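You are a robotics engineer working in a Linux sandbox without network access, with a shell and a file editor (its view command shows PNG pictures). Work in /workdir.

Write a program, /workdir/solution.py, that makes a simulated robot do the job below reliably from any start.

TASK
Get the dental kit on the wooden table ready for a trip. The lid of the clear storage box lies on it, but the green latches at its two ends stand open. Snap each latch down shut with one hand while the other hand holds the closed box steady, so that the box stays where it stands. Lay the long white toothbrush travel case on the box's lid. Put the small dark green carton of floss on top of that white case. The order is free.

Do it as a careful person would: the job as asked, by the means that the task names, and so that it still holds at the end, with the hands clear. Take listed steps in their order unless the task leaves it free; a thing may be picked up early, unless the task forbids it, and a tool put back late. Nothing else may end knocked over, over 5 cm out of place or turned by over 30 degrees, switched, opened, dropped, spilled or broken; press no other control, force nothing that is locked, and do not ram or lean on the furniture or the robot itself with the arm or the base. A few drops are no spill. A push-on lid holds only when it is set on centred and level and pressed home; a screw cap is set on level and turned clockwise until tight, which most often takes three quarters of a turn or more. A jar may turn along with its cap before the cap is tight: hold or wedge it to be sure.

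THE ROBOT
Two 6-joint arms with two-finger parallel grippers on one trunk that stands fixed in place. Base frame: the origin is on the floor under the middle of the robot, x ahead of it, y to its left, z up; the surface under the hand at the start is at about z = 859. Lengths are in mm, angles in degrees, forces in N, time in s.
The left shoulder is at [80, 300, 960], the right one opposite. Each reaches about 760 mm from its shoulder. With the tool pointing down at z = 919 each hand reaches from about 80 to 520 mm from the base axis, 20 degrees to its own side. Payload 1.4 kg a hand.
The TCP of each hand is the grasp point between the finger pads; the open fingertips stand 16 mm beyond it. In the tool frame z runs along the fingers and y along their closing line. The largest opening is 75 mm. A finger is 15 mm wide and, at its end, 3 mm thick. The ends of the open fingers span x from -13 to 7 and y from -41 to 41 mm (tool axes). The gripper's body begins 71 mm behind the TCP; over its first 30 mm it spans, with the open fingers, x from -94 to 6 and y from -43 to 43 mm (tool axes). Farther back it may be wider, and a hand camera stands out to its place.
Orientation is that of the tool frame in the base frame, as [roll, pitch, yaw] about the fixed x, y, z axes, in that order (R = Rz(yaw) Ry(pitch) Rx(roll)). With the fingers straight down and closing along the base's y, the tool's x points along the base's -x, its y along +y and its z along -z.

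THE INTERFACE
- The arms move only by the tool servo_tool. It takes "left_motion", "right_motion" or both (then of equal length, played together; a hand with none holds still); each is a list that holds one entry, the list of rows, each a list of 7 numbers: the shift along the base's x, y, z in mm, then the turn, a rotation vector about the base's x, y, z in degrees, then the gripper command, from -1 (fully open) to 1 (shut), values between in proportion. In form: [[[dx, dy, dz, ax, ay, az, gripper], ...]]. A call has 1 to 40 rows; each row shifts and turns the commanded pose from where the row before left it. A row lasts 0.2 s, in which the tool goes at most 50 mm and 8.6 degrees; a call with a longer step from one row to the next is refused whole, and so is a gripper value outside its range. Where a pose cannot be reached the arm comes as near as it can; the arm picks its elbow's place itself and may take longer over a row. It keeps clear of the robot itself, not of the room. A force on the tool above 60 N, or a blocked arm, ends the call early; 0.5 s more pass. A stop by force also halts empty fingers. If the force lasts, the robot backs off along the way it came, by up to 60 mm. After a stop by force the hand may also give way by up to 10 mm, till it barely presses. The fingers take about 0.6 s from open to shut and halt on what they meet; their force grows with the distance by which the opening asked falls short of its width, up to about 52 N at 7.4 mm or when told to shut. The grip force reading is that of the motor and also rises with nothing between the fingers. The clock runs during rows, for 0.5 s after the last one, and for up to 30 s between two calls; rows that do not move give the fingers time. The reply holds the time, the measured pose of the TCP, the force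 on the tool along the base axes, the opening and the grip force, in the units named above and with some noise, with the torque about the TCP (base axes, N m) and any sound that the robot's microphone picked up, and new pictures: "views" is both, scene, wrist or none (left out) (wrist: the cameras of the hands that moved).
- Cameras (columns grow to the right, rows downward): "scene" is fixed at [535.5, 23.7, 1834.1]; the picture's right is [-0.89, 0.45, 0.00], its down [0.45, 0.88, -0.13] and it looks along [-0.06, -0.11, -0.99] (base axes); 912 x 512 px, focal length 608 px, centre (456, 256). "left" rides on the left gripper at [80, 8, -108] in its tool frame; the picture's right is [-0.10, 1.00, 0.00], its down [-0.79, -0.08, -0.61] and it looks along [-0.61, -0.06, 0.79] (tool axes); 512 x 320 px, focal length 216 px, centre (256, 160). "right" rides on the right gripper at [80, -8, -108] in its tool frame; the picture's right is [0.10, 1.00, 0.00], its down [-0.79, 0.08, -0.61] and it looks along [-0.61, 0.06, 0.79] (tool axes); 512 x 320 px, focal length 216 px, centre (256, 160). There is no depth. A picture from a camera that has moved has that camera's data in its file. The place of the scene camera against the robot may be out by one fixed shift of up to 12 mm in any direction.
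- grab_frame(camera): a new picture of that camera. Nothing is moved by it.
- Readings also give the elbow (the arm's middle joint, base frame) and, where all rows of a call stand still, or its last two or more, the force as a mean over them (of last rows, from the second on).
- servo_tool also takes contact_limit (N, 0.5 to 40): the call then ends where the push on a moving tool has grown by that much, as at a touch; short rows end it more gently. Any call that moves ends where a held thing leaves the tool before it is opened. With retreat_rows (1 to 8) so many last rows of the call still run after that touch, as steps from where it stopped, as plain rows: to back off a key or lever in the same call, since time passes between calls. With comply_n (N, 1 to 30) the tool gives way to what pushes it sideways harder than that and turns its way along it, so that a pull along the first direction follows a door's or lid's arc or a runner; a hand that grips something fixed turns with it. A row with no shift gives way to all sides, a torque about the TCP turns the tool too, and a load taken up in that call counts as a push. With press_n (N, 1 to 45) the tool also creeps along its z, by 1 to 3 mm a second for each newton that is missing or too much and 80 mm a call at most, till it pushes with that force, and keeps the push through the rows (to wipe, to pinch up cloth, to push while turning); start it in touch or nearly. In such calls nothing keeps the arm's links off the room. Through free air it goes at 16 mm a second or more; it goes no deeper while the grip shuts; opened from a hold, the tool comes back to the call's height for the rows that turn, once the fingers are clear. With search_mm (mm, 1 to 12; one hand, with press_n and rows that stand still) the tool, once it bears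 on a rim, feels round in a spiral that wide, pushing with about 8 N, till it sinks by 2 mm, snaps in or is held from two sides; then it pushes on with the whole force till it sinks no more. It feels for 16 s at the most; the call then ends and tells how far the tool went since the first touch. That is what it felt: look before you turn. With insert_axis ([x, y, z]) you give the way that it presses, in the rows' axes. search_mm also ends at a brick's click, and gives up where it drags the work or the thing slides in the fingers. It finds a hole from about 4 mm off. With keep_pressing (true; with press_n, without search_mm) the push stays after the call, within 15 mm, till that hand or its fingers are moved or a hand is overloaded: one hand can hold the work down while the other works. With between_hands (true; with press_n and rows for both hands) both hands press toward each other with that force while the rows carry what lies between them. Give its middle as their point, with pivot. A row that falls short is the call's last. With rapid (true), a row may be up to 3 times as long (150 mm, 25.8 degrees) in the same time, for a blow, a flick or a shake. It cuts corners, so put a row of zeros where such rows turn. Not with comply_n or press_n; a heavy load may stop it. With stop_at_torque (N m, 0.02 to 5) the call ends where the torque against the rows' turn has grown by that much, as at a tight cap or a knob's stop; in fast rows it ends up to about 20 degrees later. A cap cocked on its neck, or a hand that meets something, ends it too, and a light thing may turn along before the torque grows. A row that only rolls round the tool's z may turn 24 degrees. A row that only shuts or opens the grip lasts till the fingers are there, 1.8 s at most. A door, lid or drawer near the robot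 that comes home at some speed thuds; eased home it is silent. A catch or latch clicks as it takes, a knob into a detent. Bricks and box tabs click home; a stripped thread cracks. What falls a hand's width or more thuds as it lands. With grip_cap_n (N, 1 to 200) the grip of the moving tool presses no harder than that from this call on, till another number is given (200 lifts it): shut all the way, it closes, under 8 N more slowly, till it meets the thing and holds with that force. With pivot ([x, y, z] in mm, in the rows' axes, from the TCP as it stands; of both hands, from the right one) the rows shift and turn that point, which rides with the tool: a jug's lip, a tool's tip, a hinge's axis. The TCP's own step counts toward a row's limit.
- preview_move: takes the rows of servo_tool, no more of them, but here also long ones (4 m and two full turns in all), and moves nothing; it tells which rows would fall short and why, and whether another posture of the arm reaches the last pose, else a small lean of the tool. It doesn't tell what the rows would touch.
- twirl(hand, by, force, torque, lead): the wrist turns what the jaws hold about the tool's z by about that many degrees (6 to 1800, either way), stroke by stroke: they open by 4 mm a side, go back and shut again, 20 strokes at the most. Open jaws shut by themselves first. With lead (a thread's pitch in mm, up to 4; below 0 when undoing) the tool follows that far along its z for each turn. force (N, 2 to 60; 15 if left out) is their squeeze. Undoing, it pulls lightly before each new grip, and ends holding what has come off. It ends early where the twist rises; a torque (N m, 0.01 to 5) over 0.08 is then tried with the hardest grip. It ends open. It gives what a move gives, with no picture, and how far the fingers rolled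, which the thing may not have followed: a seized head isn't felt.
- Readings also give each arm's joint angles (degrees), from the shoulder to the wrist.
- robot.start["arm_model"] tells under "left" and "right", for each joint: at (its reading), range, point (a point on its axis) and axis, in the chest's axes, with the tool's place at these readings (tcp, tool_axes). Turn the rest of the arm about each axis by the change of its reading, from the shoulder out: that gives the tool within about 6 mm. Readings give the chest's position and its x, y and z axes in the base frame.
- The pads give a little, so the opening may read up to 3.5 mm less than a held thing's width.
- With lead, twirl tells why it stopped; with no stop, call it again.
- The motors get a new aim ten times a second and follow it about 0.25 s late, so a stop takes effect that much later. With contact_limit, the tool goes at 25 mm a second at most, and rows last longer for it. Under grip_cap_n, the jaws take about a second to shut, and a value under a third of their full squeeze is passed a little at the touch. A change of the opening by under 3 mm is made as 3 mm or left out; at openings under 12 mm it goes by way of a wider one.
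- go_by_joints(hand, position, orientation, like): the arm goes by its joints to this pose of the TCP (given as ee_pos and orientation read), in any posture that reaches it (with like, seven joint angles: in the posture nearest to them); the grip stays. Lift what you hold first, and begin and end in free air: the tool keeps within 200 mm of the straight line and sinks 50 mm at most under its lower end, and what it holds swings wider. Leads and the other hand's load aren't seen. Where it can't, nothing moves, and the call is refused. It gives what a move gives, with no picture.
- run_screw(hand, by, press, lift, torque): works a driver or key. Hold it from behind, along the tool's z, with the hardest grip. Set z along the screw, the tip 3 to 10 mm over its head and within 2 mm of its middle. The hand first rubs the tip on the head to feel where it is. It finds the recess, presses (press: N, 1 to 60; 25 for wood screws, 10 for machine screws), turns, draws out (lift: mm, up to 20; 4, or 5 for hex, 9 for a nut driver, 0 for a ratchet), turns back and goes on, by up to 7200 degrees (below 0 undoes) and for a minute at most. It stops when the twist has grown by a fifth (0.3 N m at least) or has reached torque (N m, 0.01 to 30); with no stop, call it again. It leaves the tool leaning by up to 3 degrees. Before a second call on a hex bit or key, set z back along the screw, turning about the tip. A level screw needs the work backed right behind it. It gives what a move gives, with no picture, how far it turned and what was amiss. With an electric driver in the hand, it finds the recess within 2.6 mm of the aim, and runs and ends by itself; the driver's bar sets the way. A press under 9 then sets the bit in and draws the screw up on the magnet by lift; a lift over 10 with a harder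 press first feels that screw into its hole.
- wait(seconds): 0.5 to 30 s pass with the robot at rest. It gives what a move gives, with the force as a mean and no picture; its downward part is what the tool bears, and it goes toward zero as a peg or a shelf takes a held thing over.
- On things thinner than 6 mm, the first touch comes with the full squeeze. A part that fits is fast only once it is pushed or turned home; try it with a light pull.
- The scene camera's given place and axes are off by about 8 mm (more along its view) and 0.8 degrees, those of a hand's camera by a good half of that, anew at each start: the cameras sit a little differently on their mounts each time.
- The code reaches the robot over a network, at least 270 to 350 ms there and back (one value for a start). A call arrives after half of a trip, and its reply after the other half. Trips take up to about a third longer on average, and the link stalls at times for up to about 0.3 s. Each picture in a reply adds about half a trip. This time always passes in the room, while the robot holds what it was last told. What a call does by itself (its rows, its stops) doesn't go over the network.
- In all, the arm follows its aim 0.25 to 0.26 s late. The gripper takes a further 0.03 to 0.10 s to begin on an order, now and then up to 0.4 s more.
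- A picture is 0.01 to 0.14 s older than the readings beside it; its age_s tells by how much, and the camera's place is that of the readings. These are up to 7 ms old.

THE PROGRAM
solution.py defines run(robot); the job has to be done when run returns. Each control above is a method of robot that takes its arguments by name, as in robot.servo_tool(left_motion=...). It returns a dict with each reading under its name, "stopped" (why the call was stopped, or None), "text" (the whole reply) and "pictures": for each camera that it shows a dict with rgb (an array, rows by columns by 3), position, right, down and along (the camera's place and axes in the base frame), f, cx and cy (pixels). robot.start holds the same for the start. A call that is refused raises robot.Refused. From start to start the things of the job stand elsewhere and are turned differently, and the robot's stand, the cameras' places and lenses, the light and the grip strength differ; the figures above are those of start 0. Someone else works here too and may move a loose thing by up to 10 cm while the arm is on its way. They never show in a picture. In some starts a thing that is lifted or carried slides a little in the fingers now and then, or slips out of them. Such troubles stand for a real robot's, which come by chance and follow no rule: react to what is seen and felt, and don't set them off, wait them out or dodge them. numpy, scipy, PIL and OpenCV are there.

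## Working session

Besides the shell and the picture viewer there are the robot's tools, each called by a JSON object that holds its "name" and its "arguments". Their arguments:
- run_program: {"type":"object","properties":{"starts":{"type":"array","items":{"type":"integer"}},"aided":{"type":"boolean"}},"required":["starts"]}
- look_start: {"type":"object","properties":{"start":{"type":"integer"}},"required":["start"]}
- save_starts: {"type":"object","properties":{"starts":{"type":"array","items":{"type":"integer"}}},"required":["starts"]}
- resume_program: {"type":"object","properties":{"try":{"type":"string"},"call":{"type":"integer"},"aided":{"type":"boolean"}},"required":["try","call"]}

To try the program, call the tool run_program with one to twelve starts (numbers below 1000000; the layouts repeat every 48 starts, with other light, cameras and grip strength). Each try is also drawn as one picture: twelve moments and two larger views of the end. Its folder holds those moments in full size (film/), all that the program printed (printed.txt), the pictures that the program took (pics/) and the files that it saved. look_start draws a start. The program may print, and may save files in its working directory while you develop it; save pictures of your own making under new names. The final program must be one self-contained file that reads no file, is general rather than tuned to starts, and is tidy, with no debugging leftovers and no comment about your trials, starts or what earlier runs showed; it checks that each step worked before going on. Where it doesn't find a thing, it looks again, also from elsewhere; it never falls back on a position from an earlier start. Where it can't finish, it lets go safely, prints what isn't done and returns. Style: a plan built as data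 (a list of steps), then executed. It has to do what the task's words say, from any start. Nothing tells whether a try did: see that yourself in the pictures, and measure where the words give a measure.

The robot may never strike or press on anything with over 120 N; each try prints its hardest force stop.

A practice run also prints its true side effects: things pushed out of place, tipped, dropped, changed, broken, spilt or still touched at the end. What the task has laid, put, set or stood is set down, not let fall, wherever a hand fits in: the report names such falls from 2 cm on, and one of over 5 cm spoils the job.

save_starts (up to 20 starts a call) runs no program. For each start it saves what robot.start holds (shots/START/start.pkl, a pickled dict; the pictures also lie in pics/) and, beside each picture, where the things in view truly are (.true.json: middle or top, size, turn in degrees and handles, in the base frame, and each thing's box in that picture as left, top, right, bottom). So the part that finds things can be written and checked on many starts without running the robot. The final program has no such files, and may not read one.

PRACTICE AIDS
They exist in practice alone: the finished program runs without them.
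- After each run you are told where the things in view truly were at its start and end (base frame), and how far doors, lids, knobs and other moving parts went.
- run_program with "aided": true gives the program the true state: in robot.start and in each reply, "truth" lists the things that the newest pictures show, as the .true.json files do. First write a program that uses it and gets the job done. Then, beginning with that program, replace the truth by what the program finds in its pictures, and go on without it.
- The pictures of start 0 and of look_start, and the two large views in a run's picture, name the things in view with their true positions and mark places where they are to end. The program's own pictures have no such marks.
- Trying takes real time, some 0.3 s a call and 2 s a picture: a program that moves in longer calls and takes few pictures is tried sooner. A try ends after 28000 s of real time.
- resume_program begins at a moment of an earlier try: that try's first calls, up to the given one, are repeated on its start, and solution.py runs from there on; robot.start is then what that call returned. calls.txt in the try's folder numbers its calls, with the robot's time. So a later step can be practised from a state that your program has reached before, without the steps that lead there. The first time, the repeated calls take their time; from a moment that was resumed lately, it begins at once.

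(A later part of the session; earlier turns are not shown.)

View /workdir/dev/z.png

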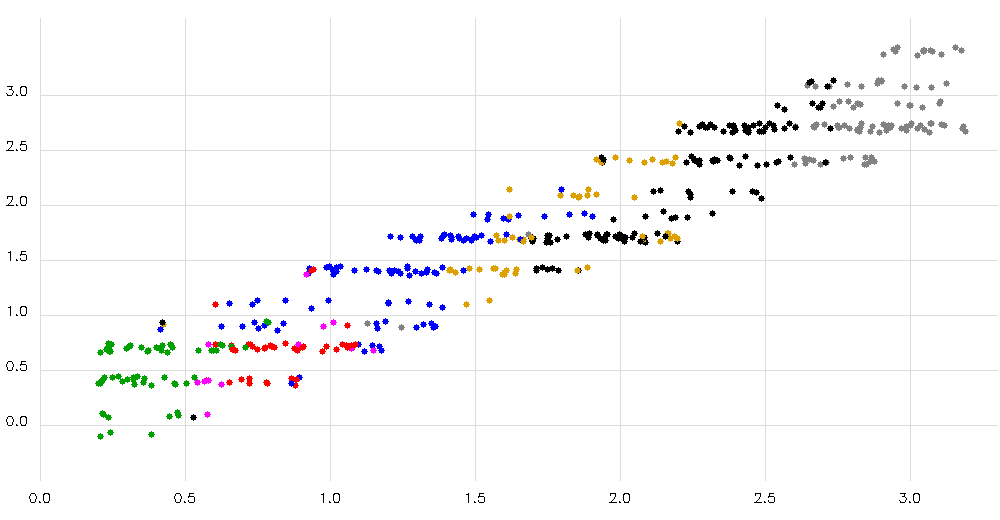

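```bash
cd /workdir; cat src/a_geom.py; cat src/d_job.py
```

```text
"""Get the dental kit ready: shut both latches, lay the case on the lid, put the floss on the case.

One Kalman filter holds the places and sizes of the things together with the errors of the cameras
and the joints; it is fed by the outlines seen in the pictures. Hand poses are chosen by a search
over reach and clearance. Forces are made by commanding the soft joints beyond where they stand.
Units: mm, degrees, N.
"""
from contextlib import suppress
from dataclasses import dataclass, field
from itertools import product, takewhile

import cv2
import numpy as np
from scipy.spatial.distance import cdist
from scipy.spatial.transform import Rotation

PLAN = [
    dict(step="survey", goal="find the things"),
    dict(step="shut_latch", goal="snap the first latch shut", args=("latch A",)),
    dict(step="shut_latch", goal="snap the second latch shut", args=("latch B",)),
    dict(step="put", goal="lay the toothbrush case on the lid", args=("case", "box")),
    dict(step="put", goal="put the floss on the case", args=("floss", "case")),
    dict(step="withdraw", goal="take the hands clear and check the result"),
]
ATTEMPTS, PASSES = 4, 2                               # of a step in a row, and through the plan

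X, Y, Z = np.eye(3)
DOWN = np.diag([-1.0, 1.0, -1.0])
HANDS = ("left", "right")
OTHER = dict(left="right", right="left")

# First guesses (width, length, height), which the pictures then correct.
SIZES = dict(box=(160, 262, 81), lozenges=(24, 49.5, 41.5), floss=(29, 44, 19.3),
             case=(50.5, 194, 33), tester=(62, 89, 22))
TABLE_HEIGHT = 859
RAISED = dict(case=("box",), floss=("box", "case"))   # what a thing may lie on, besides the table
LEEWAY = dict(box=(38, 30, 200), case=(0, 55, 200))   # for what is set on a thing: across, along, turn
CARRIED, FRAIL = ("case", "floss"), ("floss",)
GRIP_FORCE, PINCH_FORCE, NO_CAP = dict(case=16, floss=4), 4.5, 200
SPARE_OPENING = dict(case=26, floss=20)
DETENT_PUSHES = (4, 6, 9)                             # on an open latch, one after the other till it gives
# On a folded latch till it clicks: the force, and the share of the widest lead that it may take.
# The first one lasts; the robot itself ends the last one.
PUSHES = ((8, 0.65), (18, 1), (26, 1), (33, 1), (40, 1), (46, 1), (52, 1.35))
PUSH_DEPTHS = (20, 23)                                # below its hinge, for a level and for an upright finger
LATCH_END = {"latch A": 1, "latch B": -1}
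HINGE_INSET = (3.4, 4.0)                              # from the lid's end and from its top
LATCH_PLATE = ((-38.7, -2.5, 5), (38.7, 26.5, 8.5))   # of an open latch, from its hinge's middle

# Sections of a finger in the tool frame: z, back x, front x, thickness.
FINGER = np.array([(16, -4.8, 5.9, 2), (8, -9.9, 5.6, 3.8), (0, -16.3, 5.3, 5.6), (-8, -22.1, 5, 7),
                   (-17, -28.4, 4.8, 10.2), (-26, -34.9, 4.7, 14.2), (-36, -43, 4.6, 18.5),
                   (-46, -60, 4.5, 22.8), (-58, -90, 5, 24)])
PARKED = np.array([-27, -15, 106, 72, 90, 0.0])       # joint angles of an arm that is out of the way
LOOKOUTS = [(500, 220), (520, -220), (650, 150), (680, -150), (420, 60), (420, -60), (520, 380), (520, -400)]
STIFFNESS = np.array([80, 80, 80, 10, 10, 10])        # of the joints, N m per radian
WIDEST_LEAD = (265, 54, 29.2)                         # of a command: shift, turn, one joint; more counts as blocked


class Trouble(Exception):
    """A step has not worked."""


# ---------------------------------------------------------------- geometry

def norm(v):
    return np.linalg.norm(v, axis=-1)


def unit(v):
    return v / (norm(v)[..., None] + 1e-9)


def over(value, limit=0):
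    return np.maximum(value - limit, 0)


def ramp(value, zero, one):
    return np.clip((value - zero) / (one - zero), 0, 1)


def rot(axis, degrees):
    """Rotation matrices about one unit axis."""
    angle, cross = np.radians(degrees)[..., None, None], np.cross(np.eye(3), axis)
    return np.eye(3) + np.sin(angle) * cross + (1 - np.cos(angle)) * (cross @ cross)


def spin(vector):
    """Rotation matrices of rotation vectors."""
    return Rotation.from_rotvec(np.radians(vector)).as_matrix()


def heading(v):
    return np.degrees(np.arctan2(v[..., 1], v[..., 0]))


def apply(axes, v):
    return (axes @ v[..., None])[..., 0]


def placed(points, origin, axes):
    """Points given in a frame, in that frame's parent."""
    return origin[..., None, :] + points @ np.swapaxes(axes, -1, -2)


def corners(low, high):
    return np.array([[x, y, z] for x in (low[0], high[0]) for y in (low[1], high[1])
                     for z in (low[2], high[2])], float)


def rounded_bar():
    """The toothbrush case at unit size: a rounded section and chamfered ends."""
    angle = np.radians(np.arange(7.5, 360, 15))
    x, z = (np.sign(v) * abs(v) ** (2 / 3.5) for v in (np.cos(angle), np.sin(angle)))
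    return np.concatenate([np.c_[x * width, np.full(len(x), end * length), 0.5 + z * height] for end in (1, -1)
                           for width, length, height in ((0.5, 0.487, 0.5), (0.45, 0.5, 0.42))])


BRICK = corners((-0.5, -0.5, 0), (0.5, 0.5, 1))
BAR = rounded_bar()


def block_distance(points, block):
    """Signed distance of points from a block, given as (middle of its foot, axes, size)."""
    origin, axes, size = block
    beyond = abs((points - origin) @ axes - Z * size / 2) - size / 2
    return norm(over(beyond)) + np.minimum(beyond.max(-1), 0)


def fingertip(finger):
    """In the tool frame: the tip of the shut fingers (0) or of one of the open ones (1, -1)."""
    return np.array([0.5, 38.5 * finger, 14])


def hand_balls(opening):
    """Groups of balls (x, y, z, radius) in the tool frame: two fingers, body, camera."""
    z, back, front, thick = FINGER.T
    radius = thick / 2
    fingers = [np.concatenate([np.c_[x, side * (opening / 2 + radius), z - 1, radius]
                               for x in (back + radius, front - radius)]) for side in (1, -1)]
    reach = max(opening / 2 + 12, 30)
    body = [(x, y, -76, 20) for x in (-8, -44, -80) for y in (-reach, 0, reach)] + [(-44, 0, -125, 38)]
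    camera = [(15, 0, -122, 18), (50, 0, -122, 18), (88, 0, -119, 29)]
    return fingers + [np.array(body, float), np.array(camera, float)]


def minimise(cost, centre, spread, count=1500, rounds=8):
    """Random search that breeds the best rows of parameters; returns the best row and its cost."""
    rng = np.random.default_rng(0)
    centre, spread = np.array(centre, float), np.array(spread, float)
    rows = np.vstack([centre, centre + spread * rng.uniform(-1, 1, (count, len(centre)))])
    costs = cost(rows)
    for k in range(rounds):
        best = np.argsort(costs)[:max(2, count // 60 >> k)]
        new = rows[rng.choice(best, count // 4)]
        new = new + rng.normal(size=new.shape) * spread * 0.2 * 0.68 ** k
        new = np.clip(new, centre - spread, centre + spread)
        rows, costs = np.vstack([rows[best], new]), np.r_[costs[best], cost(new)]
    return rows[costs.argmin()], costs.min()


class Arm:
    """Kinematics of one arm; all methods take stacks of joint angles or poses."""
    SHOULDER, UPPER, FOREARM, DROP = 20, 264, np.array([245, 0, 60.0]), 74
    TOOL = np.array([44, 0, 166.3])

    def __init__(self, hand, start):
        model = start["arm_model"][hand]
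        points = np.array(model["point"]) + start["chest position"]
        self.side = 1 if hand == "right" else -1
        self.base = np.r_[points[0, :2], points[1, 2]]
        self.low, self.high = np.delete(model["range"], 2, 0).T
        self.straight = np.degrees(np.arctan2(self.FOREARM[2], self.FOREARM[0]))
        self.low[2] = self.straight + 8

    def chain(self, q):
        """Shoulder, elbow, wrist joint, wrist centre and tool axes."""
        swing = rot(Z, self.side * q[..., 0])
        upper, fore, wrist = (swing @ rot(Y, q[..., 1:2 + k].sum(-1) - 90 * k) for k in range(3))
        shoulder = self.base + swing @ X * self.SHOULDER
        elbow = shoulder + upper @ Z * self.UPPER
        joint = elbow + fore @ self.FOREARM
        axes = wrist @ rot(X, self.side * (90 - q[..., 4])) @ rot(Z, -self.side * q[..., 5]) @ DOWN
        return shoulder, elbow, joint, joint - wrist @ Z * self.DROP, axes

    def pose(self, q):
        *_, centre, axes = self.chain(q)
        return centre + axes @ self.TOOL, axes

    def solve(self, tcp, axes):
        """Joint angles of a pose; beyond reach the elbow's angle goes on falling below its limit."""
        centre = tcp - axes @ self.TOOL - self.base
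        swing = heading(centre)
        wrist = rot(Z, -swing) @ axes @ DOWN
        pitch = np.arctan2(wrist[..., 0, 2], wrist[..., 2, 2])
        lean, roll = np.arcsin(np.clip(wrist[..., 1, 2], -1, 1)), np.arctan2(wrist[..., 1, 0], wrist[..., 1, 1])
        out = norm(centre[..., :2]) + self.DROP * np.sin(pitch) - self.SHOULDER
        up = centre[..., 2] + self.DROP * np.cos(pitch)
        upper, fore = self.UPPER, norm(self.FOREARM)
        cosine = (out ** 2 + up ** 2 - upper ** 2 - fore ** 2) / (2 * upper * fore)
        bend = np.arccos(np.clip(cosine, -1, 1)) - 2 * over(cosine, 1)
        lift = np.arctan2(out, up) - np.arctan2(fore * np.sin(bend), upper + fore * np.cos(bend))
        lift, bend, pitch, lean, roll = np.degrees(np.broadcast_arrays(lift, bend, pitch, lean, roll))
        bend = bend + self.straight
        return np.stack([self.side * swing, lift, bend, pitch - lift - bend + 180,
                         90 + self.side * lean, -self.side * roll], -1)

    def within_reach(self, q):
        """Joint angles that come as near as may be to those of a pose beyond reach."""
        return q + over(self.low[2] - 2 - q[..., 2:3]) * [0, -0.5, 1, -0.5, 0, 0]

    def pushing(self, q, tip, force):
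        """The command under which a fingertip that is held at q pushes with this force."""
        tcp, axes = self.pose(q[..., None, :] + np.vstack([np.zeros(6), 0.01 * np.eye(6)]))
        tip = tcp + axes @ tip
        torque = (tip[..., 1:, :] - tip[..., :1, :]) @ force / np.radians(0.01) / 1000
        return q + np.degrees(torque / STIFFNESS)

    def wind_up(self, q, tip, force):
        """The share of the widest allowed lead that this push takes."""
        command = self.pushing(q, tip, force)
        (tcp, axes), (aim, aim_axes) = self.pose(q), self.pose(command)
        turn = np.degrees(np.arccos(np.clip(((axes * aim_axes).sum((-1, -2)) - 1) / 2, -1, 1)))
        return (np.stack([norm(aim - tcp), turn, abs(command - q).max(-1)], -1) / WIDEST_LEAD).max(-1)

    def balls(self, q, hand):
        """Centres and radii of the hand's balls, followed by those along the arm."""
        shoulder, elbow, joint, centre, axes = self.chain(q)
        across = rot(Z, self.side * q[..., 0]) @ Y
        motor, arch = 64 * np.cross(across, unit(joint - centre)), 20 * np.cross(unit(joint - elbow), across)
        links = [centre, centre + motor, joint + 0.8 * motor, joint, *np.linspace(joint, elbow, 5)[1:4] + arch,
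                 elbow, (elbow + shoulder) / 2]
        tool = placed(hand[:, :3], centre + axes @ self.TOOL, axes)
        return np.concatenate([tool, np.stack(links, -2)], -2), np.r_[hand[:, 3], 44, 40, 36, 46, 40, 42, 52, 55, 45]


# ---------------------------------------------------------------- the job

class Job:
    """The steps of the plan. Each checks its own result and raises Trouble if that is not right."""

    def __init__(self, robot):
        self.body = Body(robot)
        self.world = self.body.world
        self.planner = Planner(self.world)
        self.troubles = Trouble, robot.Refused
        self.done, self.unseen, self.taken_at = set(), set(SIZES), {}
        self.lookouts = iter(LOOKOUTS * ATTEMPTS)
        self.deeper, self.slant = dict.fromkeys(LATCH_END, 0), dict.fromkeys(LATCH_END, 0)    # learnt from pushes that fail

    def travel(self, hand, goal, step=35):
        body = self.body
        body.follow(hand, self.planner.route(hand, body.true(hand), goal, body.openings[hand],
                                             body.true(OTHER[hand]))[1:], step)

    def bring(self, hand, goal, opening):
        """Take an empty hand somewhere with its fingers as narrow as may be, and set their opening."""
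        self.body.fingers(hand, min(opening, self.body.aim[hand]), grip_cap_n=NO_CAP)
        self.travel(hand, goal)
        if opening > self.body.aim[hand]:
            self.body.fingers(hand, opening)

    def shift(self, hand, goal, within=None):
        """Move a hand a short way to a place, turning it only as far as its reach needs."""
        arm, start = self.body.arms[hand], self.body.true(hand)
        tcp, axes = arm.pose(start)

        def cost(q):
            there, turned = arm.pose(q)
            return (norm(there - goal) / 2) ** 2 + 100 * ((turned - axes) ** 2).sum((1, 2)) + self.planner.strain(hand, q)

        end = minimise(cost, start, np.full(6, 2 + norm(goal - tcp) / 3), 1500, 12)[0]
        self.body.follow(hand, np.linspace(start, end, 4)[1:], 18, within)

    def rise(self, hand, height):
        """Lift a hand while drawing it back along its fingers."""
        tcp, axes = self.world.tool(hand, self.body.joints)
        self.shift(hand, tcp + height * unit(Z - axes[:, 2]))

    def parked(self, hand):
        return norm(self.body.joints[hand] - PARKED) < 5

    def park(self, *hands):
        for hand in hands:
            if not self.parked(hand):
                self.travel(hand, PARKED + self.world.joint_error(hand))

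    def look(self, hand, name, may_be_hidden=False):
        """Take a picture in which a thing must be found, where it was or anywhere else."""
        shot = self.body.shoot(hand)
        seen = self.world.observe(shot, [name])[name]
        if not (seen or (seen is None and may_be_hidden) or self.world.find(name, shot)):
            raise Trouble(f"the {name} is not seen where it was")

    def view(self, hand, points, distance, seen_from=()):
        self.travel(hand, self.planner.view(hand, points, self.body.true(OTHER[hand]), distance, seen_from))
        return self.body.shoot(hand)

    def search(self, *needed):
        """See all things with the scene camera; for a needed one that it misses, look over the table with the hands."""
        def take_in(shot):
            seen = self.world.observe(shot, self.unseen)
            from_below = sorted(self.unseen, key=lambda name: (len(RAISED.get(name, ())), name))
            self.unseen -= {name for name in from_below if seen.get(name) or self.world.find(name, shot)}

        self.park(*HANDS)
        self.unseen = set(SIZES)
        take_in(self.body.shoot("scene"))
        while self.unseen.intersection(needed):
            spot = next(self.lookouts, None)
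            if not spot:
                raise Trouble(f"the {min(self.unseen.intersection(needed))} is nowhere to be seen")
            hand = "left" if spot[1] > 0 else "right"
            self.park(OTHER[hand])
            take_in(self.view(hand, [*spot, self.world.top("table")] + BRICK * [200, 200, 0], 330))

    def need(self, *names):
        if self.unseen.intersection(names):
            self.search(*names)

    def survey(self):
        """Find the things, and show them to each hand from two sides, which measures that arm's errors too."""
        world = self.world
        for hand in HANDS:
            if not self.parked(hand):
                self.rise(hand, 130)
        self.search("box", *CARRIED)
        for hand, arm in self.body.arms.items():
            name = min(CARRIED, key=lambda name: norm(world.block(name)[0] - arm.base))
            latch = min(LATCH_END, key=lambda latch: norm(world.hinge(latch)[0] - arm.base))
            points = np.vstack([placed(BRICK * size, origin, axes)
                                for origin, axes, size in (world.block(name), world.plate(latch, 90))])
            eyes = []
            for _ in range(4):
                shot = self.view(hand, points, 270, eyes)
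                seen = world.observe(shot, [name])
                eyes.append(world.camera(shot)[0])
                for other in SIZES:
                    if other not in seen or (other == name and not seen[name]):
                        world.find(other, shot)
                if len(eyes) > 1 and seen["box"]:
                    break
            self.park(hand)

    def stroke(self, way, *end):
        return self.planner.latch_stroke(way.pusher, way.latch, way.finger, way.push, *end)

    def hold_box(self, way):
        """Bring the pusher over the latch and set the holder down on the lid."""
        body, world, planner = self.body, self.world, self.planner
        if planner.arm_gap(way.pusher, self.stroke(way), body.true(way.holder)).min() < 50:
            self.park(way.holder)
        self.bring(way.pusher, self.stroke(way)[0], 75 * abs(way.finger))
        seen = [world.observe(body.shoot(way.pusher), ["box"])["box"]]
        self.bring(way.holder, planner.lid_touch(way.holder, way.latch, way.hold)[0], 0)
        for hand in (way.holder, way.pusher):
            if hand == way.pusher:
                body.follow(hand, self.stroke(way)[1], 12)
            seen.append(world.observe(body.shoot(hand))["box"])
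            if False in seen[-2:] and True not in seen[-2:]:
                raise Trouble("the box is not seen where it was")
        body.follow(way.holder, planner.lid_touch(way.holder, way.latch, way.hold)[1:], 10)
        for force in (7, 16):
            body.drive(body.pressing(way.holder, 0, -force * Z), 10)

    def start_latch(self, way):
        """Take the open latch down out of its detent, bearing on it harder if it holds the fingertip up."""
        body, arm = self.body, self.body.arms[way.pusher]
        _, above, touch, past = self.stroke(way)[:4]
        body.follow(way.pusher, above, 12, within=4)
        body.follow(way.pusher, [touch, past], 5)
        for force in (*DETENT_PUSHES, None):
            if body.place(way.pusher)[2] < arm.pose(past)[0][2] + 9:
                return
            if force:
                body.drive(body.pressing(way.pusher, way.finger, -force * Z), 8, rest=1, and_back=True)
        raise Trouble("the latch does not fold")

    def fold_latch(self, way):
        """Fold the latch on till the fingertip lies against it, anew if that is too near the hinge."""
        body, arm = self.body, self.body.arms[way.pusher]
        depth = np.interp(-leaning(way.push)[2, 2], (0, 1), PUSH_DEPTHS) + self.deeper[way.latch]
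        height = arm.pose(self.stroke(way, depth)[-1])[0][2]
        depth -= over(arm.pose(self.stroke(way)[3])[0][2] - body.place(way.pusher)[2])
        for count in range(3):
            if count:
                body.follow(way.pusher, self.stroke(way)[3], 8)
            body.follow(way.pusher, self.stroke(way, depth, 2)[4:], 3)
            too_high = body.place(way.pusher)[2] - height
            if too_high < 3 or body.clicked:
                return
            depth += min(too_high - 1, 5)

    def snap_latch(self, way):
        """Lean on the folded latch and give it ever harder pushes till it clicks; the holder pushes against that."""
        body, axes = self.body, self.world.hinge(way.latch)[1]
        shut = body.arms[way.pusher].pose(self.stroke(way)[-1])[0]
        places = []
        for strength, utmost in PUSHES:
            push, hold = latch_forces(axes[:, 1], strength, self.slant[way.latch])
            try:
                body.drive(body.pressing(way.pusher, way.finger, push, utmost)
                           | body.pressing(way.holder, 0, hold, min(utmost, 0.94)), 15, rest=3, and_back=bool(places))
            except Trouble:
                if not body.clicked:
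                    raise
            if body.clicked:
                return
            places.append(np.array([body.place(way.pusher), body.place(way.holder)]) @ axes)
            (aside, _, up), crept = places[-1] - places[0]
            if norm(crept[:2]) > 3 + 1.5 * len(places):
                self.slant[way.latch] -= 0.12 * axes[:, :2] @ unit(crept[:2])
                raise Trouble("the hold on the box slips")
            if up > 6 or abs(aside) > 20:
                self.deeper[way.latch] += 3
                raise Trouble("the finger slides off the latch")
            if len(places) == len(PUSHES) - 1:
                self.deeper[way.latch] += -4 if (shut - body.place(way.pusher)) @ axes[:, 1] > 6 else 3
        raise Trouble("the latch has not clicked")

    def leave_latch(self, way):
        """Ease off with both hands; take the pusher out and up, farther out if the latch catches it; let the box go."""
        body, outward = self.body, self.world.hinge(way.latch)[1][:, 1]
        body.drive(body.pressing(way.pusher, way.finger, 0 * Z) | body.pressing(way.holder, 0, -16 * Z), 20)
        touch = body.arms[way.pusher].pose(self.stroke(way)[-1])[0]
        for room in (12 if way.latch in self.done else 22, 30, 42):
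            self.shift(way.pusher, touch + room * outward, within=4)
            self.shift(way.pusher, touch + room * outward + 60 * Z)
            if body.place(way.pusher)[2] > touch[2] + 42:
                break
        body.follow(way.holder, self.planner.lid_touch(way.holder, way.latch, way.hold)[::-1], 15)
        self.world.doubt("box", (2, 2, 0, 0, 0, 1))

    def shut_latch(self, latch):
        """One hand holds the box by its lid while the other folds the latch down and pushes till it clicks."""
        world = self.world
        if latch in self.done:
            return
        self.need("box")
        way = self.planner.latching(latch)
        self.hold_box(way)
        try:
            self.start_latch(way)
            self.fold_latch(way)
            if not self.body.clicked:
                self.snap_latch(way)
            self.done.add(latch)
        finally:
            world.assume(world.at[latch], *((0, 2) if latch in self.done else (30, 30)))
            self.leave_latch(way)

    def lies_on(self, name, target):
        """Whether a thing is believed to lie well inside the top of another."""
        origin, axes, size = self.world.block(target)
        offset = abs((self.world.block(name)[0] - origin) @ axes)[:2]
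        return self.world.things[name].support == target and bool((offset < size[:2] * [0.3, 0.38]).all())

    def check_held(self, hand, name):
        origin, axes, size = self.world.block(name)
        if not (self.body.holds(hand) and -7 < self.body.openings[hand] - size[abs(axes[1]).argmax()] < 5):
            raise Trouble(f"the {name} is not squarely between the fingers")

    def reach_for(self, name, target):
        """Bring open fingers round a thing in a way that suits its target, looking on the way.
        Returns the hand, or None if the thing has been moved meanwhile."""
        body, world, planner = self.body, self.world, self.planner
        origin, axes, size = world.block(name)
        ways = [(hand, quarter) for hand, arm in body.arms.items() for quarter in range(4)
                if size[1 - quarter % 2] < 60 and arm.side * origin[1] < 120]
        (cost, row), hand, quarter = min(((planner.transfer(hand, name, target, quarter), hand, quarter)
                                          for hand, quarter in ways), key=lambda way: way[0][0])
        if cost > 1000:
            raise Trouble(f"the {name} cannot be reached")
        grip, opening = planner.grip(name, quarter, row)
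        self.park(OTHER[hand])
        self.bring(hand, planner.taking(hand, name, grip)[0], opening)
        for stage in range(3):
            if stage:
                body.follow(hand, planner.taking(hand, name, grip)[1:stage + 1], 10, within=2)
            self.look(hand, name, may_be_hidden=stage == 2)
            place, turn, shape = world.block(name)
            if norm(place - origin) > 8 or norm(np.cross(turn[0], axes[0])) > 0.1 or abs(shape[2] - size[2]) > 4:
                if stage:
                    self.rise(hand, 50)
                return None
            origin = place
        return hand

    def pick(self, name, target):
        """Take a thing and lift it; returns the hand."""
        body, world = self.body, self.world
        hand = next(filter(None, (self.reach_for(name, target) for _ in range(4))), None)
        if not hand:
            raise Trouble(f"the {name} does not stay in one place")
        _, axes, size = world.block(name)
        square = abs(world.tool(hand, body.joints)[1][:, 1] @ axes)
        if name in FRAIL and square.max() > np.cos(np.radians(4)):
            body.pinch(hand, size[square.argmax()])
        else:       # this grip follows a thing that is taken askew and settles later
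            body.fingers(hand, 0, grip_cap_n=GRIP_FORCE[name])
        self.taken_at[hand] = body.true(hand), world.things[name].support
        world.hold(name, hand, body.joints)
        self.check_held(hand, name)
        self.shift(hand, body.place(hand) + 12 * Z)
        body.follow(hand, self.planner.getting_clear(hand, body.true(hand), body.openings[hand], 40), 14)
        self.check_held(hand, name)
        return hand

    def release(self, hand, name, support):
        """Open the fingers from a thing that stands on its support, and draw the hand back."""
        body, world = self.body, self.world
        origin, axes, _ = world.block(name, None, body.joints)
        world.lay(name, support, origin, heading(axes[:, 1]) - 90, 4)
        body.fingers(hand, body.openings[hand] + 22)
        self.rise(hand, 60)

    def put(self, name, target):
        """Carry a thing over its target, lower it there and let go."""
        body, world, planner = self.body, self.world, self.planner
        self.need(name, target)
        if name in self.done and self.lies_on(name, target):
            return
        if target != "box" and not self.lies_on(target, "box"):
            raise Trouble(f"the {target} is not in its place")
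        hand = self.pick(name, target)

        def above(*heights):
            return planner.lowering(hand, name, target, row, heights)

        shot = body.shoot("scene")
        if world.observe(shot, [target])[target] is False:
            world.find(target, shot)
        row = planner.setting(hand, name, target)
        self.travel(hand, above(35)[0], 22)
        self.check_held(hand, name)
        world.observe(body.shoot(hand), [name])
        body.follow(hand, above(12), 6, within=2)
        world.observe(body.shoot(hand), [name])
        self.check_held(hand, name)
        body.follow(hand, above(10, -3), 4)
        self.check_held(hand, name)
        self.release(hand, name, target)
        self.done.add(name)
        self.search(name, target)
        if not self.lies_on(name, target):
            raise Trouble(f"the {name} does not lie well on the {target}")

    def withdraw(self):
        """With the hands parked, see once more that everything is as asked."""
        self.search("box", *CARRIED)
        self.park(*HANDS)
        self.world.find("box", self.body.shoot("scene"))
        for entry in PLAN:
            args = entry.get("args")
            if entry["step"] == "put" and not self.lies_on(*args):
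                raise Trouble("the {} is not on the {}".format(*args))
            if entry["step"] == "shut_latch" and self.world.get(*args)[0] > 35:
                self.done.discard(*args)
                raise Trouble("a latch stands open")

    def make_safe(self):
        """After trouble: stop pressing, put back what is still held, and take the hands away."""
        body, world = self.body, self.world
        body.drive({hand: [body.joints[hand]] for hand in HANDS}, 15, rest=4)
        for hand, arm in body.arms.items():
            name = next((name for name, thing in world.things.items() if thing.support == hand), None)
            if name:
                grasp, support = self.taken_at[hand]
                tcp, axes = arm.pose(grasp)
                if body.holds(hand) and norm(arm.pose(body.true(hand))[0] - tcp) > 8:
                    self.travel(hand, arm.solve(tcp + 15 * (Z - axes[:, 2]), axes), 20)
                    body.follow(hand, grasp, 5)
                self.release(hand, name, support)
            elif not self.parked(hand):
                self.rise(hand, 60)
        self.park(*HANDS)

    def attempt(self, step, *args):
        """Try a step a few times, making safe and looking afresh in between; returns what stood in its way."""
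        for count in range(ATTEMPTS):
            self.planner.wariness = min(15 * count, 30)
            try:
                return step(*args)
            except self.troubles as trouble:
                last, self.unseen = trouble, set(SIZES)
            for _ in range(ATTEMPTS):
                with suppress(*self.troubles):
                    self.make_safe()
                    break
        return last


def run(robot):
    job = Job(robot)
    for _ in range(PASSES):
        troubles = {entry["goal"]: job.attempt(getattr(job, entry["step"]), *entry.get("args", ())) for entry in PLAN}
        if not any(troubles.values()):
            return
    for goal, trouble in troubles.items():
        if trouble:
            print(f"Not done: {goal} ({trouble})")
```

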